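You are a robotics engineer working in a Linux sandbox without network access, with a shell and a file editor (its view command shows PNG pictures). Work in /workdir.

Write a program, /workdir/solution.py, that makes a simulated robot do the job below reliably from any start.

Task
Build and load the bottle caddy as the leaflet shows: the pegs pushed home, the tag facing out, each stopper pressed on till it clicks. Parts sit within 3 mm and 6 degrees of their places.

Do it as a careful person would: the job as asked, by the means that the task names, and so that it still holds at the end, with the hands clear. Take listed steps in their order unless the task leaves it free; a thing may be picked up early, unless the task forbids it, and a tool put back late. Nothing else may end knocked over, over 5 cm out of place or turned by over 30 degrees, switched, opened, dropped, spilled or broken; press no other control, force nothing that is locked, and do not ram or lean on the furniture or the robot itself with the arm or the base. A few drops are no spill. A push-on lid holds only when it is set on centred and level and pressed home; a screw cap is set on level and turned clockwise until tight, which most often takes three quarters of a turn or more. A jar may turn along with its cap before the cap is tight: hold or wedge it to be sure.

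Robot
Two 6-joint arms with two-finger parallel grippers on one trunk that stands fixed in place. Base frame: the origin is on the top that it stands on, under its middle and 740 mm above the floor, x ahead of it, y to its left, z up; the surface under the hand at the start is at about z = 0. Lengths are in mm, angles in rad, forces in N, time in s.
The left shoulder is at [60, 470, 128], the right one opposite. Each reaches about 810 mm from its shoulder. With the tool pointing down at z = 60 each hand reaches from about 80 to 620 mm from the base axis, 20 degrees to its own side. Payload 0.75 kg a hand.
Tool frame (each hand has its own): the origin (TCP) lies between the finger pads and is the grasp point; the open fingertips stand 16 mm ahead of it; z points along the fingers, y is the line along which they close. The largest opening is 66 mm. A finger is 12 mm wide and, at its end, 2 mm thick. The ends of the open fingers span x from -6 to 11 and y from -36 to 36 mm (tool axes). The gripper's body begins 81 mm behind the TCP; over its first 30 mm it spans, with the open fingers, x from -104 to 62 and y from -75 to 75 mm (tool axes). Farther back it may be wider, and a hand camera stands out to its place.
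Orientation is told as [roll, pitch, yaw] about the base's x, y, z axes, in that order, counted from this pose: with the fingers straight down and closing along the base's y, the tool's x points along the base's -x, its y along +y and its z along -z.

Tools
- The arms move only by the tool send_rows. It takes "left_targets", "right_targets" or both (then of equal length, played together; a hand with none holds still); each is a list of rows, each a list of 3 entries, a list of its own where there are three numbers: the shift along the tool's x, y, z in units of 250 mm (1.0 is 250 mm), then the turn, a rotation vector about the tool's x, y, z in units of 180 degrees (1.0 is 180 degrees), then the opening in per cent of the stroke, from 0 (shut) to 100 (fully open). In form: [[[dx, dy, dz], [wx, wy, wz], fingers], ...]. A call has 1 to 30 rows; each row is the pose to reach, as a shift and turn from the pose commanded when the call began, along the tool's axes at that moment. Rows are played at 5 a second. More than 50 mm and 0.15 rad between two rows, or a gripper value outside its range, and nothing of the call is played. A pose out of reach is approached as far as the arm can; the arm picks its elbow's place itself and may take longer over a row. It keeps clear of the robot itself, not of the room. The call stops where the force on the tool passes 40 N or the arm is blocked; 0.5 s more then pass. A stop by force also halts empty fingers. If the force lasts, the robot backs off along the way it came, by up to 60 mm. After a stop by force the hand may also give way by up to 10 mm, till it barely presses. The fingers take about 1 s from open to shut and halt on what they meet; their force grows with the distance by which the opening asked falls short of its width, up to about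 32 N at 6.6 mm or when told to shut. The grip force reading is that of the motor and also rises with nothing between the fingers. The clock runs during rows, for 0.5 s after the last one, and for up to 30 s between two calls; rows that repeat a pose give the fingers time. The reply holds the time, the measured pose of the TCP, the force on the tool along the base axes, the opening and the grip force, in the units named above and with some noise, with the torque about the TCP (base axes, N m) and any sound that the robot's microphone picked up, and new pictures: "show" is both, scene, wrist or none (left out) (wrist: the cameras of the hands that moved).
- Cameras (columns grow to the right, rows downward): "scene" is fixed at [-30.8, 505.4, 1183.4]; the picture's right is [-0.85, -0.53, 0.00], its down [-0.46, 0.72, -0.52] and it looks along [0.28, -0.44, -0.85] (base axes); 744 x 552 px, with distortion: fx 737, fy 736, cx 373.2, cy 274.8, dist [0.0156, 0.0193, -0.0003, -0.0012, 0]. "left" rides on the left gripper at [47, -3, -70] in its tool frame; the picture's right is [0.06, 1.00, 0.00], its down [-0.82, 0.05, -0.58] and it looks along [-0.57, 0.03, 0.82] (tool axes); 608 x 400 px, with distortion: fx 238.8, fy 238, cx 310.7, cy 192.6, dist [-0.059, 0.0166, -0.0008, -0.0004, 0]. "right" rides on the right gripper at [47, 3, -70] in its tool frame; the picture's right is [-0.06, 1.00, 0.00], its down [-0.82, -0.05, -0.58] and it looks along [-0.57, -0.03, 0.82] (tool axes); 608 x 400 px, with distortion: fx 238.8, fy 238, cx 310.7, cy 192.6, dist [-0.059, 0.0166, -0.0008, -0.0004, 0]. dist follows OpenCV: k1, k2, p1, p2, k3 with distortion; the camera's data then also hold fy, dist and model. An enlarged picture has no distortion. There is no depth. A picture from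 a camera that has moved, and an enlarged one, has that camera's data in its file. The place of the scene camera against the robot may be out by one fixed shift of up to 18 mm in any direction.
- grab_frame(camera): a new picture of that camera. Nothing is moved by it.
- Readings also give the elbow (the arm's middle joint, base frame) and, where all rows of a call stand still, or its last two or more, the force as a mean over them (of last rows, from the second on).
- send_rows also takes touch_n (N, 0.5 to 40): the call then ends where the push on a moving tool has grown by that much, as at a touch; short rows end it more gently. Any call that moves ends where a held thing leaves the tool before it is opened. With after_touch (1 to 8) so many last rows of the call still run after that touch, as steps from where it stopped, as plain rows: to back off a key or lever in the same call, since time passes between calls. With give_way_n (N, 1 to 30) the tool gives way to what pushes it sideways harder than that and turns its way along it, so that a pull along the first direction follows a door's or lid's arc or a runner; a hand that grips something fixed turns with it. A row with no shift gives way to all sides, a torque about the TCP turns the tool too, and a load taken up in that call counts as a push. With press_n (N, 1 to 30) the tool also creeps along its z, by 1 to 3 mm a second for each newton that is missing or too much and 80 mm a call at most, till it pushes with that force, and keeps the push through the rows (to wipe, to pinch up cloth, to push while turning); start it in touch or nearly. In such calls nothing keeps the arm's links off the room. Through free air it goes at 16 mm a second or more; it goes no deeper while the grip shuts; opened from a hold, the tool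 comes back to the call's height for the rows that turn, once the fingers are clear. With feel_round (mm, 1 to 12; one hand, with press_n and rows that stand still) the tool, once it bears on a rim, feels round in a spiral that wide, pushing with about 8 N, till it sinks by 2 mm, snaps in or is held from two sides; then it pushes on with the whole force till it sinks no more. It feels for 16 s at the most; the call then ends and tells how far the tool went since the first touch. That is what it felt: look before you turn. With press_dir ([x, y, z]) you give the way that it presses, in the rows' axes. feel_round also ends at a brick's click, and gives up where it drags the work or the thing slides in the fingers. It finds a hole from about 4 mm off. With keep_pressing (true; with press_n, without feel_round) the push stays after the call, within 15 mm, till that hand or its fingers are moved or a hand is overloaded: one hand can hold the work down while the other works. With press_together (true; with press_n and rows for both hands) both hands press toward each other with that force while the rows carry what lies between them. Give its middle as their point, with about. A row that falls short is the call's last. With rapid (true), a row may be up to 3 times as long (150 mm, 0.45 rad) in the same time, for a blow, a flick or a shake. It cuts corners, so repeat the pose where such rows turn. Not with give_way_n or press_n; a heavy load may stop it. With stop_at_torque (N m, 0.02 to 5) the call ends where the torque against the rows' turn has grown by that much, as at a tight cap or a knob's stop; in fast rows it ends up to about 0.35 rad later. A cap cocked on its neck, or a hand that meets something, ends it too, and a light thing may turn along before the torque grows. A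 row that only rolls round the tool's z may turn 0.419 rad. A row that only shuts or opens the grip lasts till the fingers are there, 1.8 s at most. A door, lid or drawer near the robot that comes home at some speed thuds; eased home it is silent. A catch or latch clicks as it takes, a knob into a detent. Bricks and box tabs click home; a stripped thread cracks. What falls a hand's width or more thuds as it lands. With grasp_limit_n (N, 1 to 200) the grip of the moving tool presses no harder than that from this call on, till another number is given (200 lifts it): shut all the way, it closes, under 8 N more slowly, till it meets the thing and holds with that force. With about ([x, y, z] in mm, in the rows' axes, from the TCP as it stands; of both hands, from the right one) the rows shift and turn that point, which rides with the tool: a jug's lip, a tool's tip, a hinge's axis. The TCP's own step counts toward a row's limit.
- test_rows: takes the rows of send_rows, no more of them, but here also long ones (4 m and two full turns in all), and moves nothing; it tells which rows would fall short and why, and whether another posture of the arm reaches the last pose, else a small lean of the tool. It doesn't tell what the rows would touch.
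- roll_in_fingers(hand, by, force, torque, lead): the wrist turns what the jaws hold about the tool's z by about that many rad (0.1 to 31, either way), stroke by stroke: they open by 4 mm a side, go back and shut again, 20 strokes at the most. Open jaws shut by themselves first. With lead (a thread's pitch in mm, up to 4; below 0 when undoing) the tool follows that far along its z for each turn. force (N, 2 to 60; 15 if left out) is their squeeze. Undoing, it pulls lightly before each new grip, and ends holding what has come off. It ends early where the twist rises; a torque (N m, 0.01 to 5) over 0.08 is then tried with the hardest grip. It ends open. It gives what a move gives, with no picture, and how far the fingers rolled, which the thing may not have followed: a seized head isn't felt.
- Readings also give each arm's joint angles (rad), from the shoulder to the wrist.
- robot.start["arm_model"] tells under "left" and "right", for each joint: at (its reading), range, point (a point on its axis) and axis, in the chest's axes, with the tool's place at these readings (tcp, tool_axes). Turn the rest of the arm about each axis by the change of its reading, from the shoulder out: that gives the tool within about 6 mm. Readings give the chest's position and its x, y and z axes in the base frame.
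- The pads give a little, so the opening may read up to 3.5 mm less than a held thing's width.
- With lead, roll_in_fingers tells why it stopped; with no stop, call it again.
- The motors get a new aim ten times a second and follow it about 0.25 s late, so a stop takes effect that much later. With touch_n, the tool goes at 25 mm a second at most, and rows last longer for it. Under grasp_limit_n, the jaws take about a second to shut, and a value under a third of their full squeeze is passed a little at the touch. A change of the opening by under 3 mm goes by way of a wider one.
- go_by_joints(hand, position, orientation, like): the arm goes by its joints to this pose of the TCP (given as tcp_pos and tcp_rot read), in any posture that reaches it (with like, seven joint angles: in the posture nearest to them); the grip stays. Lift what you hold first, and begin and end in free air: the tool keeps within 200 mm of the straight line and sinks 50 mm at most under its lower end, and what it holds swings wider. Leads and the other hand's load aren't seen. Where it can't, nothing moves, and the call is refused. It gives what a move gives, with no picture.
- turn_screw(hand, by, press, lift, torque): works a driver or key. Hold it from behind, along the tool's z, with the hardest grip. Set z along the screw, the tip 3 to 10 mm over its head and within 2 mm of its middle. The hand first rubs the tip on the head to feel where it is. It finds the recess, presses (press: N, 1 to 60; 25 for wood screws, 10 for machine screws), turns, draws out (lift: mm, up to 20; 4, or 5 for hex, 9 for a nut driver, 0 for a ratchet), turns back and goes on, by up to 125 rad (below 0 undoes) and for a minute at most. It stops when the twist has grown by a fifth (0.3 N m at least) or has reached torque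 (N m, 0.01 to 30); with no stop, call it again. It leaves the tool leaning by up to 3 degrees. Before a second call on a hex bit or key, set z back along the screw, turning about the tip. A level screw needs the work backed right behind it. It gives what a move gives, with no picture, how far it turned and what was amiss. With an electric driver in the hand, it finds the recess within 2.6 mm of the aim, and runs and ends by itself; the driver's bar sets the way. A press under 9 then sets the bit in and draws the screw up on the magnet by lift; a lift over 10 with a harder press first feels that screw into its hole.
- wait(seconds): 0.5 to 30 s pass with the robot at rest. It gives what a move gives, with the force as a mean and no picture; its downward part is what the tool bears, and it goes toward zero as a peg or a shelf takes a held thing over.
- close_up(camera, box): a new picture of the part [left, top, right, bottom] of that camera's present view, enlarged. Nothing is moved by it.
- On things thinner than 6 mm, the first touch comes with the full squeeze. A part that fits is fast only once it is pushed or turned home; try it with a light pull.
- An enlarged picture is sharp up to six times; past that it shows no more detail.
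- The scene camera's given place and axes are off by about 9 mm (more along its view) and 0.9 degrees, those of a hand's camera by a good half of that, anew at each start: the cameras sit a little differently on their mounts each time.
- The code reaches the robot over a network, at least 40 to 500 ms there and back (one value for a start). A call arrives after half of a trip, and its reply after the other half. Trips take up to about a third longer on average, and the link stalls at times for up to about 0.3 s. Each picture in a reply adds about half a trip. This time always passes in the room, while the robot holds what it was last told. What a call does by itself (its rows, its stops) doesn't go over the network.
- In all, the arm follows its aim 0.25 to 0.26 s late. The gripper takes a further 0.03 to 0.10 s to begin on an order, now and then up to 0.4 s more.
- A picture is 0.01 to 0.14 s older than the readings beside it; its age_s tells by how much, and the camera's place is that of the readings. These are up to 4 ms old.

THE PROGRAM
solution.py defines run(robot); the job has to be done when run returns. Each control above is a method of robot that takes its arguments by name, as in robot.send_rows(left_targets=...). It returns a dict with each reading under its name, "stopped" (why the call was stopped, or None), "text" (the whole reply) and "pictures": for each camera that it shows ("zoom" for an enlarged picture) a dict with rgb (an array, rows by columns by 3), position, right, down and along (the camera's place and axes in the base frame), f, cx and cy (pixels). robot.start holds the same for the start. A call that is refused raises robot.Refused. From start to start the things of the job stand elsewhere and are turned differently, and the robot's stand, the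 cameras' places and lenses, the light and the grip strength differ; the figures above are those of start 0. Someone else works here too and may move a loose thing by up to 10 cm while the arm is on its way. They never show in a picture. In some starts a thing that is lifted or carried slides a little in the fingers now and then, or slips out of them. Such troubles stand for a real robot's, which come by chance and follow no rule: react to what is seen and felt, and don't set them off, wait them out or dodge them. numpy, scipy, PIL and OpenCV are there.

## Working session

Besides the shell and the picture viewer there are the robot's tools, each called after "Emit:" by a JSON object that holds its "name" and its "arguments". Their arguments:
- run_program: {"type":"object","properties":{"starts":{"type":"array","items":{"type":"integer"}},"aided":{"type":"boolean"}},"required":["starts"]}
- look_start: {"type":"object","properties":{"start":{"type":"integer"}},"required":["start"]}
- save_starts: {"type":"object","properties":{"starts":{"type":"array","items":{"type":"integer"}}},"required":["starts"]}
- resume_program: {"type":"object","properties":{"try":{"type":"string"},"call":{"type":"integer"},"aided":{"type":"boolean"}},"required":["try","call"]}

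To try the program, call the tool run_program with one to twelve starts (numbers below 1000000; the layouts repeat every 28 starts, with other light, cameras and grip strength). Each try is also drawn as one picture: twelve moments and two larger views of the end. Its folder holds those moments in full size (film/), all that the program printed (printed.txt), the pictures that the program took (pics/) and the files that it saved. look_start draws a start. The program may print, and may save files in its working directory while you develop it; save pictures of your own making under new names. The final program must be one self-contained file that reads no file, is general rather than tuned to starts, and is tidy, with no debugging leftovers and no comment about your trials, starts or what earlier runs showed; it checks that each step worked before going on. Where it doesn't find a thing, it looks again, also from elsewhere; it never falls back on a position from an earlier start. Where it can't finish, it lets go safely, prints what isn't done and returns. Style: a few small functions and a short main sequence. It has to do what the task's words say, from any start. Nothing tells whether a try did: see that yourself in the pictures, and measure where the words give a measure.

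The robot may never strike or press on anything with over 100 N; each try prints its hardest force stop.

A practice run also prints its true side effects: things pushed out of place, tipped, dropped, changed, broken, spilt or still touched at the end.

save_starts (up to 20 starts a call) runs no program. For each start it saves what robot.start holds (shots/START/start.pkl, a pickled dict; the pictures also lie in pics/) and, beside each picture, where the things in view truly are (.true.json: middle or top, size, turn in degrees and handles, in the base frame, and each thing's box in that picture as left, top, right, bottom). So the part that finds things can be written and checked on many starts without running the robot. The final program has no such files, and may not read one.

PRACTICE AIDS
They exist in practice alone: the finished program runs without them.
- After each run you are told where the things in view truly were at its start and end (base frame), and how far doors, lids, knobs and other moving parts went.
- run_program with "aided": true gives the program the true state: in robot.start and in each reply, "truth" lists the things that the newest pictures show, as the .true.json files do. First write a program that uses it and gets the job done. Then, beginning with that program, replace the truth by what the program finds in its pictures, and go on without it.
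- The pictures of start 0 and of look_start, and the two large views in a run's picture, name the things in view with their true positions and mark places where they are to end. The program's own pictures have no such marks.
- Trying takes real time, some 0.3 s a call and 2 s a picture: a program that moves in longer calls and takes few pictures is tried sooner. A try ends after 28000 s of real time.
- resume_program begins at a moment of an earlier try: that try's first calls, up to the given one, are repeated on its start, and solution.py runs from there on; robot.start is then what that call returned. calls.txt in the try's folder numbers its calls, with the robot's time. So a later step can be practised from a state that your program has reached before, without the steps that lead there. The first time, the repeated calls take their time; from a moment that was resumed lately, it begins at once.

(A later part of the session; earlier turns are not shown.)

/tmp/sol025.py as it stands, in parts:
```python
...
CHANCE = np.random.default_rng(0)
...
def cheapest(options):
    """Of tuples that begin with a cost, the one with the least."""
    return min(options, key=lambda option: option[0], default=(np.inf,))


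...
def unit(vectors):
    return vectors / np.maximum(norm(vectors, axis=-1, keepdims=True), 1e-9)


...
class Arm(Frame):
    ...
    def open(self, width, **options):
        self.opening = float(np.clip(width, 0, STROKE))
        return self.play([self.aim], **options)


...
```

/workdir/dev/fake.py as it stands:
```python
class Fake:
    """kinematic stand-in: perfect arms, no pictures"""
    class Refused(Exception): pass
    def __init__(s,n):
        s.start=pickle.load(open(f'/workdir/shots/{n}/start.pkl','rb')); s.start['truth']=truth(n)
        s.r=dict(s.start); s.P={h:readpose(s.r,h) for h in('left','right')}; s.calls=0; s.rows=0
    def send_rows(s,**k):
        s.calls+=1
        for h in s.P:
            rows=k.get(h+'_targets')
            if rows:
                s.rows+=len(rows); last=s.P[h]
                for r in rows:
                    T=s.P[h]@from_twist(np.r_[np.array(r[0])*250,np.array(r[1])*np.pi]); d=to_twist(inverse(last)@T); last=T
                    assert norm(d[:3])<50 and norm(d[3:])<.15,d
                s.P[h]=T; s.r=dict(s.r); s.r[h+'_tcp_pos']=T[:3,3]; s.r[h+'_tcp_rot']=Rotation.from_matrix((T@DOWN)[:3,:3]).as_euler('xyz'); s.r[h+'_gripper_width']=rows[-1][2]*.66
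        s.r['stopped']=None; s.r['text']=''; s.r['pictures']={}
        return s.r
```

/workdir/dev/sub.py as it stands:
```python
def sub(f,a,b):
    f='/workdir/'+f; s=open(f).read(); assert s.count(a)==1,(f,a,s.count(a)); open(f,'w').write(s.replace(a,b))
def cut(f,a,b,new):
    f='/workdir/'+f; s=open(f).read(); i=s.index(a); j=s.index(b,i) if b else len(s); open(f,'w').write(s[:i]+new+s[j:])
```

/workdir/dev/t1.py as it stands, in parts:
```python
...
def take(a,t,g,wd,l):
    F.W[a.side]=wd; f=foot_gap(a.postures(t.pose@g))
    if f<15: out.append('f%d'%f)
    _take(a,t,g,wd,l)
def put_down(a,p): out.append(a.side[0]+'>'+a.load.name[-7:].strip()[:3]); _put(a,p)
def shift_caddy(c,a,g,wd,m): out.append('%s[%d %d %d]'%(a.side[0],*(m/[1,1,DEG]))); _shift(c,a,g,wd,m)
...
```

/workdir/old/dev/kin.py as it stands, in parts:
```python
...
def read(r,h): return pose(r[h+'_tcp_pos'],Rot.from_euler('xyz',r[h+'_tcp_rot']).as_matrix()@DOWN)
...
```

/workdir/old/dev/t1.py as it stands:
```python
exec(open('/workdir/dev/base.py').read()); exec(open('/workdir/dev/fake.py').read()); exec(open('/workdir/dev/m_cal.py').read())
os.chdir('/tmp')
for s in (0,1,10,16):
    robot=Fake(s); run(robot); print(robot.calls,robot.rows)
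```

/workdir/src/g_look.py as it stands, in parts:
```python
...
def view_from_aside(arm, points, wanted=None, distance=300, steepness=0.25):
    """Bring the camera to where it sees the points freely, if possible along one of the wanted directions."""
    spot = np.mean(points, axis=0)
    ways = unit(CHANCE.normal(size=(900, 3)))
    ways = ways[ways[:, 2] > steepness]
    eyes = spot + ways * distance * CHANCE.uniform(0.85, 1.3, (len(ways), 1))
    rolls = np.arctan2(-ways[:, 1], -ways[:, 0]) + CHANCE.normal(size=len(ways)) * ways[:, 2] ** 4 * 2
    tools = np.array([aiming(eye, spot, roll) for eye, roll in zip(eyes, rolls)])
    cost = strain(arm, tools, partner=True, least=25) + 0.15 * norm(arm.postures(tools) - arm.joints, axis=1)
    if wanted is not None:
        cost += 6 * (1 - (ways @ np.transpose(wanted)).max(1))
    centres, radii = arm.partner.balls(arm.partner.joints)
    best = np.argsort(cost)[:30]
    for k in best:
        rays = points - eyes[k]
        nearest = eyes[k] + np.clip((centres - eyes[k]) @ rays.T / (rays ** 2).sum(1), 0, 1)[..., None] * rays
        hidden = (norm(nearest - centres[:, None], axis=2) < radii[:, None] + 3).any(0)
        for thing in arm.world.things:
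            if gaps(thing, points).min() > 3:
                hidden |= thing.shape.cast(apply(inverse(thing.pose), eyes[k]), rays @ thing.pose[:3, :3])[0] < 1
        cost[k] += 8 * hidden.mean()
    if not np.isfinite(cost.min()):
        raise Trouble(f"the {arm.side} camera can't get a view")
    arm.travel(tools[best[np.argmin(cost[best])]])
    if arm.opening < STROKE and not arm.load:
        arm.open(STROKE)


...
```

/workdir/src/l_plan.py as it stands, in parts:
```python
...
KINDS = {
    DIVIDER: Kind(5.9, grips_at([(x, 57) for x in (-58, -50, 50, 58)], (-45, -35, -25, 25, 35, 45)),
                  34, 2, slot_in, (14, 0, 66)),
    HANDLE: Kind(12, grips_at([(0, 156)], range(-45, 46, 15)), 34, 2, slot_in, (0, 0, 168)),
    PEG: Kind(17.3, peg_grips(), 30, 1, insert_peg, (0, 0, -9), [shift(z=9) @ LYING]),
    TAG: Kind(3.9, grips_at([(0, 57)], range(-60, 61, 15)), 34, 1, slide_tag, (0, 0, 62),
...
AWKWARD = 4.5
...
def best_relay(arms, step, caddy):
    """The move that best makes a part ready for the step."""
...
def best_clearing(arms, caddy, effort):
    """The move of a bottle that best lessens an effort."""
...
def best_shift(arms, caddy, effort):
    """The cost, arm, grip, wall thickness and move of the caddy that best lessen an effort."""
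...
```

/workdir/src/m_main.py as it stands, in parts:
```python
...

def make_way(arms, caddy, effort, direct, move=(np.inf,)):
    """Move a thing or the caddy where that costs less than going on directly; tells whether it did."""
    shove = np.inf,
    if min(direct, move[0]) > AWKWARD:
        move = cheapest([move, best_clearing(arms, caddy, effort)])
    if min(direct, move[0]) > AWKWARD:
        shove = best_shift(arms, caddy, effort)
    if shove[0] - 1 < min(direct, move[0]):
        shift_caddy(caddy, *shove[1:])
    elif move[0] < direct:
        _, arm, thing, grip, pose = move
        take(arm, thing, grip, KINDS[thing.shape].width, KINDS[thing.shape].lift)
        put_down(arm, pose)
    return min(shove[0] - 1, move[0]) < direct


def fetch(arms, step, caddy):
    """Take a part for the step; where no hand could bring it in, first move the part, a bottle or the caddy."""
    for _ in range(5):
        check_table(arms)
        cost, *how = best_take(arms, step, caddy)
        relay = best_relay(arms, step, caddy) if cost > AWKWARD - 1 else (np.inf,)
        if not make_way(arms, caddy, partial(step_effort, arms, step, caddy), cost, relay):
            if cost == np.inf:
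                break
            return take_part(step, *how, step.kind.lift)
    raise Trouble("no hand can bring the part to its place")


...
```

```bash
cd /workdir; cat > /tmp/e.py <<'E'
exec(open('/workdir/dev/sub.py').read())
sub('src/g_look.py','''    ways = unit(CHANCE.normal(size=(900, 3)))''','''    ways = unit(CHANCE.normal(size=(1300, 3)))''')
sub('src/g_look.py','''    eyes = spot + ways * distance * CHANCE.uniform(0.85, 1.3, (len(ways), 1))
''','''    stretch = 0.85 + CHANCE.exponential(0.35, len(ways))
    eyes = spot + ways * distance * stretch[:, None]
''')
sub('src/g_look.py','''    if wanted is not None:
''','''    cost += 4 * np.maximum(stretch - 1.25, 0)
    if wanted is not None:
''')
cut('src/m_main.py','def make_way','def fetch','''def make_way(arms, step, caddy, direct):
    """Move the part, a bottle or the caddy where that costs less than going on directly; tells whether it did."""
    effort = partial(step_effort, arms, step, caddy)
    cost, *move = best_relay(arms, step, caddy) if direct > AWKWARD - 1 else (np.inf,)
    if min(direct, cost) > AWKWARD:
        cost, *move = cheapest([(cost, *move), best_clearing(arms, caddy, effort)])
    if min(direct, cost) > AWKWARD:
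        toil, *shove = best_shift(arms, caddy, effort)
        if toil < min(direct + 1, cost + 1, effort() if min(direct, cost) < np.inf else np.inf):
            shift_caddy(caddy, *shove)
            return True
    if cost < direct:
        arm, thing, grip, pose = move
        take(arm, thing, grip, KINDS[thing.shape].width, KINDS[thing.shape].lift)
        put_down(arm, pose)
    return cost < direct


''')
sub('src/m_main.py','''        relay = best_relay(arms, step, caddy) if cost > AWKWARD - 1 else (np.inf,)
        if not make_way(arms, caddy, partial(step_effort, arms, step, caddy), cost, relay):''','''        if not make_way(arms, step, caddy, cost):''')
E
python3 /tmp/e.py; (timeout 575 python3 dev/t1.py "range(0,40,2)" > /tmp/t1a.txt 2>&1 & timeout 575 python3 dev/t1.py "range(1,40,2)" > /tmp/t1b.txt 2>&1; wait); cat /tmp/t1a.txt /tmp/t1b.txt | sort -n | sed 's/ lean//g; s/ room[0-9.]*//g; s/\/-*3[12]//g'
```

```text
0 l[-2 -3 -15] l>ing B1.0(r15) B1.2(l15) l[-9 24 18] 23s
1 l[6 -3 -20] l>ing B1.0(r14) B1.8(l14) f2 r>sto 32s
2 B1.4(l30) f2 l>ing B1.3(r14) 37s
3 B1.3(l29) l>ing B1.0(r14) 22s
4 l[4 15 -15] l>ing B1.6(r14) l>ing B2.9(l15) 28s
5 B1.8(l15) l[-11 12 -17] l>ing B0.9(r14) 24s
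6 l[-19 0 -22] l>ing B0.9(r14) B1.7(l15) l[-4 23 7] 26s
7 B1.7(l15) r[-9 21 -20] f4 l>ing B1.1(r14) 35s
8 B1.3(l14) l>ing B1.0(r14) 19s
9 l[-10 23 -8] l>ing B0.9(r15) B1.1(l14) r>bot r>bot 34s
10 l[-6 -22 36] B1.1(l14) l>ing B1.0(r14) 26s
11 B1.7(l14) l[11 5 13] l>ing B1.3(r15) r>bot ? ? 22s
12 B1.6(l14) l>ing B0.9(r15) 24s
13 B4.6(l14) l[66 8 21] l>ing B1.1(r15) r>sto 29s
14 r[-17 22 16] r[-27 -27 -14] l>ing B1.0(r14) B2.0(l29) <bottle: the right arm finds no free way> 50s
15 l[6 -4 20] B1.0(l14) f13 l>ing B1.3(r15) 25s
16 B2.4(l15) l[-11 14 9] l>ing B1.0(r14) r>bot 29s
17 r[1 -6 -15] l>ing B1.6(r15) B1.2(l30) 26s
18 l>ing B1.6(r14) B1.5(l14) 28s
19 B3.2(l14) r[-19 10 8] B1.8(l14) 28s
20 B4.8(l15) l[18 36 45] l>ing B1.4(r14) r>bot 32s
21 l>ing B1.0(r14) B1.5(l15) r>sto ? 26s
22 B1.3(l15) l>ing B1.3(r15) 17s
23 B1.0(l30) l>ing B1.1(r29) 21s
24 B1.8(l15) l[4 -19 18] l>ing B1.0(r15) 24s
25 l>ing B1.4(r14) l>ing B1.1(l15) 26s
26 B1.1(l14) l>ing B1.2(r14) r>bot 18s
27 l[-8 -1 14] B1.1(l14) l>ing B1.6(r14) 19s
28 l[-5 12 -16] l>ing B1.0(r15) B1.2(l15) l[-6 26 13] 18s
29 l[-12 -6 -12] l>ing B1.2(r15) l[24 -3 -1] B1.9(l14) f2 r>sto 36s
30 B1.4(l15) l>ing B1.3(r15) 23s
31 B1.3(l15) l>ing B1.0(r15) 19s
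32 l[-8 14 -12] l>ing B1.8(r14) l>ing B1.9(l15) 24s
33 B1.8(l15) l[-24 11 -10] l>ing B1.0(r15) 24s
34 l[-25 11 -13] l>ing B0.9(r15) B2.1(l15) 21s
35 l>ing B1.7(l15) r[-8 24 -22] f13 l>ing B1.1(r14) 33s
36 B1.3(l15) l>ing B1.0(r14) 18s
37 l[5 -8 -14] l>ing B1.0(r14) B1.1(l15) r>bot 21s
38 l[35 -25 -19] l[-43 9 27] B1.7(l14) l>ing B1.2(r15) 22s
39 B1.7(l14) l[18 14 10] l>ing B1.1(r14) r>bot ? ? 21s
```

```bash
cd /workdir && wc -l src/* && cat build.sh brief.sh
```

```text
   110 src/a_geometry.py
   176 src/b_shapes.py
   156 src/c_vision.py
   101 src/d_kinematics.py
    87 src/e_world.py
   328 src/f_arm.py
    74 src/g_look.py
   232 src/h_find.py
   138 src/j_handle.py
   238 src/k_fit.py
   246 src/l_plan.py
   245 src/m_main.py
  2131 total
#!/bin/bash
# build.sh [dev main]: solution.py from src (and a practice main, if given)
cd /workdir; cat src/*.py > solution.py
if [ -n "$1" ]; then sed -n '/^#DEV/,$p' dev/base.py >> solution.py; cat "$@" >> solution.py; fi
python3 -m py_compile solution.py
#!/bin/bash
for d in "$@"; do echo "## $d"; grep -E "^(==|RESULT|TROUBLE|SHIFT|PUT|MOVED|PRESS|LOOK)|NOT SEEN|EXTRA" $d/log.txt | sed 's/rel \[.*\] *EXTRA/EXTRA/' | cut -c1-130 | awk '{k=$0; gsub(/[-0-9. ]/,"",k); if(k!=p)print; p=k}'; done
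```

```bash
cd /workdir && cat src/k_fit.py src/m_main.py
```

```text
# ---------------------------------------------------------------- fitting each kind of part

def wiggle(rows, period=8):
    """Shares of the way done, each with a growing swing from side to side."""
    share = np.arange(1, rows + 1) / rows
    return zip(share, np.sin(2 * np.pi * share * rows / period) * np.minimum(1, 0.3 + 1.5 * share))


def sides_of(frame, ways):
    return unit(np.array(ways, float)) @ frame.pose[:3, :3].T


def slot_in(arm, board, caddy, seat):
    """Set a board into its grooves, first one lower corner and then the other, and work it down."""
    half, depth = board.shape.bounds[1, 0], 77.8 if board.shape is HANDLE else 51.7
    first = -1 if inverse(board.local)[0, 3] > 0 else 1
    corners, tilt = [(first * half, 0, 0), (-first * half, 0, 0)], 3.8 * DEG

    def tool(sink, lean=0.0, out=0.0, aside=0.0, swing=0.0):
        corner = shift(first * (half + out), aside, depth - sink) @ turn(z=swing / half / 2) @ turn(y=first * lean)
        return caddy.pose @ seat @ corner @ shift(-first * half) @ inverse(board.local)

    def sunk():
        return depth - apply(inverse(caddy.pose @ seat) @ board.pose, corners)[:, 2]

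    def start_corner():
        if sunk().max() > -2:
            with arm.in_touch():
                arm.glide(shift(z=sunk().max() + 6) @ arm.pose, 30)
        arm.glide(tool(-5, tilt, -1.2), 25)
        arm.settle(tool(-3, tilt, -1.2), (1.1, 0.7, 1.5, 1, 1, 0.6), board.pose, apply(board.local, corners[0]))
        return [tool(-2 + 7.5 * share, tilt, -1.2, 2.5 * swing) for share, swing in wiggle(16)]

    def other_corner():
        with arm.in_touch():
            arm.glide(tool(5.5, tilt, 0.5), 15)
            arm.settle(tool(6, tilt, 0.8), (1.1, 0.7, 1.5, 1, 1, 1), board.pose, apply(board.local, corners[1]), 3)
        return [tool(7 + 3 * share, tilt * (1 - 0.6 * share), 1.5, 0, 2.5 * swing) for share, swing in wiggle(16)]

    ways = [(0.6 * i, j, 0.9) for i in (1, -1) for j in (1, -1)]
    view_from_aside(arm.partner, board.corners - 30 * UP, sides_of(board, ways), 280)
    watch(arm, caddy, np.r_[board.corners, caddy.corners])
    for attempt in range(10):
        path = start_corner() if sunk()[0] < 2 or attempt % 4 == 0 else other_corner()
        with arm.in_touch():
            arm.follow(path)
        watch(arm, caddy, np.r_[board.corners, caddy.corners])
        if sunk().min() > 2:
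            break
    else:
        raise Trouble(f"the {board.name} doesn't find its grooves")
    lag, home = 0.0, tool(depth)
    with arm.in_touch():
        for _ in range(25):
            start = sunk().mean()
            if start > depth - 2:
                return
            step = min(10, depth + 1 - start)
            arm.play([arm.onward(home, -UP, step)], pace=0.1)
            lag = max(0, 0.7 * lag + start + step - sunk().mean())
            if lag > 6:
                start = sunk().mean()
                arm.follow([tool(start + 4 * share, 0, 2 * np.sin(5 * np.pi * share), 2.5 * swing)
                            for share, swing in wiggle(24, 6)])
                watch(arm, caddy, np.r_[board.corners, caddy.corners])
                lag, home = 0.0, tool(depth)


def best_brace(arm, caddy, side, partner=False):
    """The cost, arm and tool pose that best hold one end wall of the caddy, beside its peg hole."""
    return cheapest(best_poke(arm, apply(caddy.pose, (78 * side, y, 75)), -side * caddy.pose[:3, 0], partner)
                    for y in (-32, 32))


@contextmanager
def braced(arm, caddy, side):
    """Hold the fingertips against one end of the caddy for a while; gives that push, if the hand reaches there."""
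    cost, _, tool = best_brace(arm, caddy, side, partner=True)
    if cost == np.inf:
        yield []
        return
    tool, way = inverse(caddy.pose) @ tool, np.array([-side, 0, 0])
    fingertips_to(arm, caddy, tool, way)
    yield [(arm, caddy.pose @ tool, caddy.pose[:3, :3] @ way)]
    arm.glide(caddy.pose @ shift(*-35 * way) @ tool, 40)


def insert_peg(arm, peg, caddy, seat):
    """Line the pin up with its hole, and push it home while the other hand keeps the caddy from sliding."""
    def tool(out, aside=0.0, up=0.0):
        return caddy.pose @ seat @ shift(up, aside, -out) @ inverse(peg.local)

    def look_on():
        view_from_aside(arm.partner, points, sides_of(caddy, [(0.3 * side, 1, 0.5), (0.3 * side, -1, 0.5)]), 280)

    def left_out():
        watch(arm, caddy, np.r_[peg.corners, points], 35, both=True)
        return -(inverse(caddy.pose @ seat) @ peg.pose)[2, 3]

    def feel_in(start, end, width, rows):
        with arm.in_touch():
            arm.follow([tool(start + (end - start) * share, width * swing, width * np.sin(3 * np.pi * share))
                        for share, swing in wiggle(rows, 6)])

    def find_hole():
        for attempt in range(5):
            arm.glide(tool(32), 30)
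            left_out()
            arm.settle(tool(29), (0.7, 0.7, 2, 1.5, 1.5, 3), peg.pose, apply(peg.local, (0, 0, 34)))
            feel_in(27, 18, attempt, 24 if attempt else 6)
            if left_out() < 22.5:
                return
            with arm.in_touch():
                arm.glide(shift(*-12 * peg.pose[:3, 2]) @ arm.pose, 30)
        raise Trouble("the peg doesn't find its hole")

    points, side = apply(caddy.pose @ seat, np.outer((5, -15, -35), UP)), np.sign(seat[0, 3])
    look_on()
    if left_out() > 15:
        find_hole()
        push([(arm, tool(7), (caddy.pose @ seat)[:3, 2])], most=26, beyond=0)
    for attempt in range(4):
        out = left_out()
        with braced(arm.partner, caddy, -side) as brace:
            if out > 10.5:
                feel_in(out, out - 2, 1.3, 12)
            push([(arm, tool(0), (caddy.pose @ seat)[:3, 2]), *brace], most=18, beyond=12 * len(brace))
            if out < 10.5 + 0.7 * attempt:
                let_go(arm, caddy, gap=26)
                arm.world.place(peg, seat, SEATED, arm.world.loosen(caddy, NUDGED))
                return
        look_on()
    raise Trouble("the peg sticks")


def slide_tag(arm, tag, caddy, seat):
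    """Lay the tag's lower edge against the wall above its holder, and slide it down."""
    def tool(high, inward=0.0, aside=0.0):
        return caddy.pose @ seat @ shift(aside, inward, high) @ turn(x=1.5 * DEG) @ inverse(tag.local)

    def place():
        watch(arm, caddy, np.r_[tag.corners, apply(caddy.pose @ seat, [(0, 0, 0)])], 45, both=True)
        return (inverse(caddy.pose @ seat) @ tag.pose)[:3, 3]

    ways = [(0.6 * i, j, 0.8) for i in (1, -1) for j in (1, -1)]
    view_from_aside(arm.partner, tag.corners - 40 * UP, sides_of(tag, ways), 260)
    for attempt in range(5):
        place()
        arm.glide(tool(42, -5), 30)
        arm.glide(tool(31, -3), 25)
        arm.settle(tool(29, -2.5), (0.6, 1.5, 2, 1, 1, 1), tag.pose, tag.local[:3, 3])
        with arm.in_touch():
            arm.glide(tool(28, 1.5), 10)
            arm.follow([tool(26 - 8 * share, 1.5, (1.5 + 0.7 * attempt) * swing) for share, swing in wiggle(16)])
            _, inward, high = place()
            if high < 21.5 and inward > -3:
                arm.glide(shift(z=3 - high) @ arm.pose, 20)
                return
            arm.glide(shift(z=15) @ arm.pose, 30)
    raise Trouble("the tag doesn't find its holder")


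def lower_bottle(arm, bottle, caddy, seat):
    """Lower the bottle into the middle of its compartment."""
    def tool(high):
        return caddy.pose @ seat @ shift(z=high) @ inverse(bottle.local)

    def height():
        return (bottle.pose - caddy.pose @ seat)[2, 3]

    ways = sides_of(caddy, [(0.5 * i, np.sign(seat[1, 3]), 1) for i in (1, 0, -1)])
    view_from_aside(arm.partner, apply(caddy.pose @ seat, np.outer((60, 85, 110, 170), UP)), ways, 340)
    for high in (high for high in (90, 84, 35, 7, 1.5) if high < height() + 15):
        watch(arm, caddy, np.r_[bottle.corners, caddy.corners], both=high == 7)
        if high < 10 and height() > 45:
            raise Trouble("the bottle doesn't go in")
        arm.glide(tool(high), min(30, 10 + high))
        arm.settle(tool(high), (0.9, 0.9, min(3, high), 1, 1, 8), caddy.pose, bottle.local[:3, 3], 3 if high > 2 else 6)
    centre_bottle(arm, bottle, caddy, seat)


def centre_bottle(arm, bottle, caddy, seat):
    """Let the bottle stand free and see where it stands; if that is off, grip it again and move it by so much."""
    for attempt in range(5):
        let_go(arm, caddy, gap=15)
        arm.world.place(bottle, levelled(bottle.local, seat[2, 3]), SEATED, caddy)
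        view = arm.partner.zoom(np.r_[bottle.corners, caddy.corners], 15)
        seen = arm.world.observe(view, caddy, 0, NUDGED) and arm.world.observe(view, bottle, (3, 3, 0, 0, 0, 0))
        off = (bottle.pose - caddy.pose @ seat)[:2, 3]
        if not seen or norm(off) < 1.3 + 0.15 * attempt or attempt == 4:
            return
        with arm.in_touch():
            arm.open(0)
        arm.world.place(bottle, inverse(arm.pose) @ bottle.pose, GRIPPED, arm, arm.pose @ PAD)
        goal = shift(*-off, 1.5) @ arm.pose
        arm.glide(shift(z=7) @ goal, 15)
        arm.glide(goal, 10)
        arm.settle(goal, (0.6, 0.6, 1, 1, 1, 8), caddy.pose, bottle.local[:3, 3])


def past_neighbours(x, y):
    """Directions from which no other bottle is before or behind the one that stands at x, y in the caddy."""
    return [(-0.7 * x, y, 25), (x, -0.6 * y, 25)]


def press_stopper(arm, stopper, caddy, seat):
    """Set the stopper on its bottle's mouth and press till it clicks."""
    bottle = bottle_under(arm.world, caddy.pose @ seat)
    neck = apply(bottle.pose, np.outer((130, 175, 195, 225), UP))

    def tool(high):
        return stopper_seat(arm.world, caddy.pose @ seat) @ shift(z=high) @ inverse(stopper.local)

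    for _ in range(2):
        view_from_aside(arm.partner, neck, sides_of(caddy, past_neighbours(*seat[:2, 3])), 270)
        for high in (45, 17):
            watch(arm, caddy, np.r_[neck, stopper.corners, bottle.corners], 30, True, bottle)
            arm.glide(tool(high), 30)
        arm.settle(tool(14), (0.9, 0.9, 2, 1.2, 1.2, 5), caddy.pose, stopper.local[:3, 3])
        with arm.in_touch():
            arm.glide(tool(4), 15)
            push([(arm, tool(0), -UP)], most=29)
            if arm.world.heard[-1:] == ["snap"]:
                return
            arm.glide(shift(z=45) @ arm.pose, 20)
        arm.world.loosen(stopper, SLID, arm.pose @ PAD)
    raise Trouble("the stopper doesn't click")


def bottle_under(world, seat):
    return min(world.all(*BOTTLES.values()), key=lambda bottle: norm((bottle.pose - seat)[:2, 3]))


def stopper_seat(world, seat):
    """The seat, moved onto the mouth of the bottle that stands there."""
    return shift(*(apply(bottle_under(world, seat).pose, 178 * UP) - seat[:3, 3])[:2]) @ seat


# ---------------------------------------------------------------- doing and checking the steps

def take_part(step, arm, thing, grip, lift):
    """Take the step's part; should that have to be done again, another grip is preferred."""
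    step.costs += 0.4 * (step.kind.grips == grip).all((1, 2))
    take(arm, thing, grip, step.kind.width, lift)
    step.part = thing
    return arm


def make_way(arms, step, caddy, direct):
    """Move the part, a bottle or the caddy where that costs less than going on directly; tells whether it did."""
    effort = partial(step_effort, arms, step, caddy)
    cost, *move = best_relay(arms, step, caddy) if direct > AWKWARD - 1 else (np.inf,)
    if min(direct, cost) > AWKWARD:
        cost, *move = cheapest([(cost, *move), best_clearing(arms, caddy, effort)])
    if min(direct, cost) > AWKWARD:
        toil, *shove = best_shift(arms, caddy, effort)
        if toil < min(direct + 1, cost + 1, effort() if min(direct, cost) < np.inf else np.inf):
            shift_caddy(caddy, *shove)
            return True
    if cost < direct:
        arm, thing, grip, pose = move
        take(arm, thing, grip, KINDS[thing.shape].width, KINDS[thing.shape].lift)
        put_down(arm, pose)
    return cost < direct


def fetch(arms, step, caddy):
    """Take a part for the step; where no hand could bring it in, first move the part, a bottle or the caddy."""
    for _ in range(5):
        check_table(arms)
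        cost, *how = best_take(arms, step, caddy)
        if not make_way(arms, step, caddy, cost):
            if cost == np.inf:
                break
            return take_part(step, *how, step.kind.lift)
    raise Trouble("no hand can bring the part to its place")


def bring_in(arm, step, caddy):
    """Carry the held part to where its way into the caddy begins."""
    grip = inverse(step.part.local)
    costs = step.placing(arm, step.part, caddy, np.zeros(1), grip[None])[:, 0]
    starts = caddy.pose @ shift(*step.way) @ step.seat @ step.kind.turns @ grip
    park(arm.partner)
    arm.travel(starts[np.argmin(np.minimum(costs, 10 - joint_room(arm.postures(starts))))], 0.6)
    arm.world.observe(arm.zoom(caddy.corners, 20), caddy, 0, NUDGED)


def put_in(arms, step, caddy):
    """Fit the step's part, be it on the table, in a hand or askew in its seat; returns the arm that did it."""
    if step.askew:
        cost, *how = best_take(arms, step, caddy)
        step.askew = False
        if cost == np.inf:
            raise Trouble(f"no hand can grip the {step.part.name} to set it right")
        arm = take_part(step, *how, 0 if step in PEGS else 8)
    else:
        arm = next((arm for arm in arms if arm.load), None) or fetch(arms, step, caddy)
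        bring_in(arm, step, caddy)
    step.kind.fit(arm, step.part, caddy, step.turned(caddy))
    if arm.load:
        let_go(arm, caddy)
    arm.glide(arm.pose @ shift(z=-40), 50)
    return arm


def expected(step, caddy):
    """The seat of a part that was let go of, the pose in which it has likely come to rest, and the doubt of that."""
    thing, seat = step.part, step.turned(caddy)
    if step in LOADING:
        return seat, levelled(thing.local, seat[2, 3]), (2, 2, 0, 0, 0, 0)
    rest = seat @ shift(z=(inverse(seat) @ thing.local)[2, 3])
    if step in PEGS:
        return seat, rest @ shift(1.2) @ turn(y=-3.5 * DEG), (0, 0.3, 4, 1, 0.7, 10)
    return seat, rest, (1, 1, 4, 1, 1, 1)


def measure(arms, step, caddy):
    """Look at a part that was let go of; its pose as seen from its seat."""
    thing, world = step.part, arms[0].world
    seat, rest, doubt = expected(step, caddy)
    if step in CLOSING:
        seat, rest = (inverse(caddy.pose) @ stopper_seat(world, caddy.pose @ pose) for pose in (seat, rest))
    world.place(thing, rest, SEATED, caddy)
    spot = apply(thing.pose, [step.kind.press_spot])
    looks = [(arm, True) for arm in arms[::-1]] if step in PEGS else itertools.product(arms, (False, True))
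    for arm, move in looks:
        if move:
            park(arm.partner)
            view_from_aside(arm, spot, sides_of(caddy, step.sides), 170 if step in PEGS else 300)
        view = arm.zoom(thing.corners, 45)
        if not move and (gaps(thing, view.pose[None, :3, 3])[0] < 170 or not view.shows(view.project(spot)).all()):
            continue
        place_seen = world.observe(view, caddy, 0, NUDGED, SHOVED)
        place_seen |= step in CLOSING and world.observe(view, bottle_under(world, thing.pose))
        if place_seen and world.observe(view, thing, doubt, (3, 3, 15, 8, 8, 3), axes=thing.pose):
            return inverse(seat) @ thing.local
    try:
        look_for(arms[0], world.place(thing, levelled(thing.pose), ADRIFT))
    except Lost:
        world.place(thing, rest, SEATED, caddy)
    raise Trouble(f"the {thing.name} isn't seen in its place")


def press_down(arms, step, caddy):
    """Press a part home with one hand's fingertips."""
    spot = apply(step.part.pose, step.kind.press_spot)
    cost, arm, tool = cheapest(best_poke(arm, spot, -UP) for arm in arms)
    if cost == np.inf:
        raise Trouble(f"no hand reaches the {step.part.name} to press on it")
    tool = inverse(caddy.pose) @ tool
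    park(arm.partner)
    fingertips_to(arm, caddy, tool, -UP)
    push([(arm, caddy.pose @ tool, -UP)], 29 if step in CLOSING else 16, (step.part.local - step.seat)[2, 3] + 7)
    arm.glide(shift(z=35) @ arm.pose, 50)
    return arm


def is_askew(step, offset, leeway):
    """Whether a part has to be gripped again to be set right."""
    if step in PEGS:
        return offset[2, 3] < 0.3 - leeway or abs(heading(offset[:3, 0])) > 1.8 * leeway * DEG
    if step in LOADING:
        return norm(offset[:3, 3]) > leeway
    return step in CLOSING and offset[2, 2] < np.cos(9 * DEG)


def see_seated(arms, step, caddy, leeway):
    """Check that a part sits in its place, and press it home if it stands too high or hasn't clicked."""
    for pressed in range(3):
        offset = measure(arms, step, caddy)
        step.askew = is_askew(step, offset, leeway)
        if step.askew:
            break
        if step in CLOSING:
            leeway = 3.5 if step.heard[-1:] == ["snap"] else 1.5 if pressed else -np.inf
        if step in PEGS or offset[2, 3] < leeway:
            if step in BUILDING:
                arms[0].world.place(step.part, step.turned(caddy), SEATED, caddy)
            return
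        arm = press_down(arms, step, caddy)
        arms = [arm.partner, arm]
    raise Trouble(f"the {step.part.name} doesn't sit right")


def draw_back(arm, caddy):
    """Move the hand straight back, or its load straight out, till it is clear or the arm's reach ends."""
    thing, way = arm.load, -arm.pose[:3, 2]
    if thing:
        way = -thing.pose[:3, 2] if thing.shape is PEG and gaps(caddy, thing.corners).min() < 5 else UP
    tools = np.array([shift(*far * way) @ arm.pose for far in range(0, 121 if thing else 71, 10)])
    joints = arm.postures(tools)
    room = arm.room(joints, load=thing and (thing.shape, thing.local), partner=False)
    reached = np.cumprod(joint_room(joints) >= min(-0.1, joint_room(joints[0])))
    best = np.argmax(np.minimum(room, 12)[:reached.sum()])
    if best:
        arm.glide(tools[best], 30)


def find_fallen(arm, thing, step, caddy):
    """Look for a thing that has slipped out: in its seat if it was over that, in its slot or on the table."""
    stand, = arm.world.all(STAND)
    if thing is step.part and norm((thing.pose - caddy.pose @ step.seat)[:2, 3]) < 25:
        arm.world.place(thing, step.turned(caddy), SEATED, caddy)
    elif thing.shape in SLOTS:
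        arm.world.place(thing, SLOTS[thing.shape], (12, 0, 0, 0, 0, 0), stand, stand.pose)
        view_from_aside(arm, thing.corners, sides_of(stand, [(x, -1, 1.5) for x in (-1, 0, 1)]))
        look_at(arm, thing)
    else:
        look_for(arm, thing)


def recover(arm, step, caddy, regrip):
    """After trouble: draw the hand back, look for what it has lost, and put down what it shouldn't keep."""
    thing = arm.load
    if thing and arm.width < KINDS[thing.shape].width / 2 - 0.5:
        arm.world.place(thing, levelled(thing.pose), ADRIFT)
    if not arm.anchored:
        arm.anchor()
    if not arm.load and arm.opening < arm.width + 2:
        arm.open(arm.width + 16)
    draw_back(arm, caddy)
    if thing and not arm.load:
        arm.open(STROKE)
        find_fallen(arm, thing, step, caddy)
    elif thing and KINDS[thing.shape].rests and (regrip or thing is not step.part):
        set_aside(arm)


def do_step(arms, step, caddy):
    """Bring one part to its place and see that it sits there, trying again after trouble."""
    arms[0].world.heard, arm = step.heard, arms[1]
    for attempt in range(8):
        try:
            for hand in arms if attempt else ():
                recover(hand, step, caddy, regrip=attempt % 2 == 0)
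            if step.part is None or step.part.parent is not caddy or step.askew:
                arm = put_in(arms, step, caddy)
            see_seated([arm.partner, arm], step, caddy, leeway=min(2.9, 2 + 0.3 * attempt))
            return
        except (Trouble, arm.robot.Refused) as trouble:
            print(f"{step.name}: {trouble}")
    if not step.askew:
        raise Trouble("too many attempts went wrong")
    print(f"Not done: a {step.part.name} is put in, but isn't seen within 3 mm and 6 degrees of its place.")


def wake(arms):
    """Raise the arms and draw them in."""
    for arm in arms:
        arm.anchor()
        with suppress(Trouble):
            arm.glide(arm.shoulder @ shift(*380 * unit((arm.pose - arm.shoulder)[:2, 3]), 200) @ DOWN, 200)
    for arm in arms:
        park(arm)


def retire(arms):
    """Put down what is still held and take the hands out of the way."""
    for arm in sorted(arms, key=lambda arm: arm.load is None) * 2:
        with suppress(Trouble, arm.robot.Refused):
            if arm.load:
                set_aside(arm)
            park(arm)


def run(robot):
    world, steps = World(), BUILDING + LOADING + CLOSING
    arms = [Arm(robot, side, world) for side in ("left", "right")]
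    arms[0].partner, arms[1].partner = arms[::-1]
    try:
        wake(arms)
        take_stock(arms)
        caddy, = world.all(CADDY)
        steps = BUILDING + farthest_first(LOADING, arms[1], caddy) + farthest_first(CLOSING, arms[1], caddy)
        while steps:
            do_step(arms, steps[0], caddy)
            steps.pop(0)
    except (Trouble, Lost, robot.Refused) as reason:
        print(f"Stopped, as {reason}. Not done: {', '.join(step.name for step in steps)}.")
    retire(arms)
```

```bash
cd /workdir && ./build.sh dev/m_common.py dev/m_all.py && cat dev/m_common.py dev/m_all.py && cp solution.py /tmp/sol026.py
```

```text
MERIT=[0]
def _climb(s,*a,real=Sketch.climb):
    r=real(s,*a); MERIT[0]=r[1]; return r
Sketch.climb=_climb
def errors(w,TT):
    out=[]
    for t in w.things[5:]:
        C=[o for o in TT if o.shape is t.shape]
        if not C: continue
        o=min(C,key=lambda o:norm(o.middle-t.middle)); a=np.arccos(np.clip(o.pose[:3,2]@t.pose[:3,2],-1,1))/DEG if len(t.shape.profile) else norm(tw(inverse(o.pose)@t.pose)[3:])
        out.append((t.name,norm(o.middle-t.middle),a))
    return out
def spy_on(robot):
    obs=World.observe; play=Arm.play; settle=Arm.settle; match=World.match; N=[0,None,False]; M=[]; K=set(robot.start)|{'truth'}
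    def rel(w,t):
        if t.shape in BOTTLES.values() and isinstance(t.parent,Thing): return 'at %s'%(t.local[:2,3]-np.sign(t.local[:2,3])*(33.5,36.5)).round(1)
        if not(isinstance(t.parent,Arm) and hasattr(w,'seat')) or t.shape is CADDY or not w.all(CADDY): return ''
        D=inverse(w.all(CADDY)[0].pose@w.seat)@t.pose
        return 'rel %s'%tw(max(D@KINDS[t.shape].turns,key=np.trace)).round(1)
    def matched(w,v,t,*a,**k):
        m=match(w,v,t,*a,**k); M.append((m,tw(inverse(t.pose)@m.found.pose))); return m
    def observe(w,v,t,*a,**k):
        M.clear(); ok=obs(w,v,t,*a,**k); m,d=max(M,key=lambda x:x[0].share)
        if getattr(v,'quiet',0): return ok
        if N[1] is not v: N[0]+=1; N[1]=v; v.seen=[]
        v.seen.append(t); snap('%03d'%N[0],v,v.seen,w)
        say(f'o{N[0]} c{robot.n} {t.name[-7:]}',*[f'{x.share:.2f}' for x,_ in M],f'/{m.count} s{getattr(m,"surprise",0):.1f}',d.round(1),'' if ok else 'NOT SEEN',rel(w,t)); return ok
    def played(a,*x,**k):
        r=play(a,*x,**k)
        if set(r)-K: say('KEYS',{q:r[q] for q in set(r)-K}); K.update(r)
        extra=[l for l in r['text'].split('\n') if not l.startswith(('left_','right_','chest','time_s','left joints','right joints','picture','stops so'))]
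        if extra or a.touching and not N[2]: say(f'c{robot.n} F',np.round(r[a.side+'_wrist_force']),rel(a.world,a.load) if a.load else '',*['EXTRA '+e[:150] for e in extra]); pickle.dump((robot.n,a.side,a.aim,a.joints,a.sag,r.get(a.side+'_mean force')),open('touch.pkl','ab'))
        return r
    def settled(a,*x,**k):
        n=robot.n; N[2]=True; e=settle(a,*x,**k); N[2]=False; say(f'settle {e:.1f} in {robot.n-n}'); return e
    World.observe=observe; World.match=matched; Arm.play=played; Arm.settle=settled
    def told(name,show):
        f=globals()[name]
        def g(*a,**k): say(name.upper(),*show(*a)); return f(*a,**k)
        globals()[name]=g
    mt=move_together
    def moved(aims,rows):
        mt(aims,rows)
        for a in aims: say(f'c{robot.n} P',np.round(a.reply.get(a.side+'_mean force',[0,0,0])),rel(a.world,a.load) if a.load else apply(inverse(a.world.all(CADDY)[0].pose)@a.pose,(3,0,16)).round(1),a.world.heard or '','EXTRA '+str(a.reply['stopped']) if a.halted else '')
    globals()['move_together']=moved
    ms=measure
    def measured(a,st,c,**k):
        D=ms(a,st,c,**k); say('RESULT',st.part.name,tw(D).round(1),a[0].world.heard,*['TRUE %s tilt %s yaw %s z %s'%(t['name'][-6:],t['tilt'],t['yaw'],t['foot_top_z']) for t in robot.last.get('truth',[]) if st.name in t['name'] and norm(st.part.middle-t['centre'])<25]); return D
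    globals()['measure']=measured
    told('braced',lambda a,c,s:(a.side,s)); told('let_go',lambda a,*r:(a.load.name,'tool y in caddy',(inverse(a.world.all(CADDY)[0].pose)@a.pose)[:2,1].round(1),(inverse(a.world.all(CADDY)[0].pose@a.world.seat)@a.load.pose)[:3,3].round(1)))
    told('press_down',lambda *a:()); told('set_aside',lambda *a:()); told('look_for',lambda a,t:(t.name,t.middle.round(),'c%d'%robot.n))
    told('put_down',lambda a,p:(a.side,a.load.name,p[:3,3].round(),p[2,2]))
    told('take',lambda a,t,*r:(a.side,t.name,t.middle.round(),'c%d'%robot.n))
    told('shift_caddy',lambda c,a,g,wd,m:(a.side,g[:3,3].round(),(m/[1,1,DEG]).round()))
_run,_do,_stock,_survey,_ov,_print=run,do_step,take_stock,survey,overhead_view,print
def print(*a,**k):
    if not k: say('TROUBLE',*a)
    _print(*a,**k)
def run(robot):
    global do_step,take_stock,survey,overhead_view
    robot=Counted(robot); P=[]; N=[0]
    def resume():
        arms,parts=load('/workdir/runs/%s/step%d.ck'%RESUME,robot); w=arms[0].world; c,=w.all(CADDY); N[0]=RESUME[1]; spy_on(robot)
        for s,p in zip(BUILDING+LOADING+CLOSING,parts): s.part=p
        try:
            for st in [s for s in BUILDING+farthest_first(LOADING,arms[1],c)+farthest_first(CLOSING,arms[1],c) if not s.part][:globals().get('STEPS',99)]: do_step(arms,st,c)
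        except (Trouble,Lost) as e: print('Stopped',e)
        retire(arms)
    def survey(a): P.append(_survey(a)); return P[-1]
    def overhead_view(arms):
        v=_ov(arms)
        if P: pickle.dump(({**robot.start,'parked':1,'pictures':{**robot.start['pictures'],**robot.last['pictures']}},*P,[]),open('survey.pkl','wb')); P.clear()
        return v
    def take_stock(arms):
        real=find
        def f(w,v,fam): ok=real(w,v,fam); say('found' if ok else 'LOOK not found',fam[0].name,fam[0].middle.round(),'%.2f'%MERIT[0],len(v)); return ok
        globals()['find']=f; _stock(arms); pickle.dump([(t.name,t.pose,t.middle) for t in arms[0].world.things],open('stock.pkl','wb')); spy_on(robot)
        if globals().get('ONLY_STOCK'): raise Lost('only stock')
    def do_step(arms,st,c):
        say('==',N[0],st.name,robot.n,'cpu %.0f'%time.process_time()); arms[0].world.seat=st.seat; save(f'step{N[0]}',robot,(arms,[s.part for s in BUILDING+LOADING+CLOSING])); N[0]+=1
        _do(arms,st,c)
    resume() if robot.start['time_s']>5 else _run(robot); say('== end',robot.n,'cpu %.0f'%time.process_time())
```

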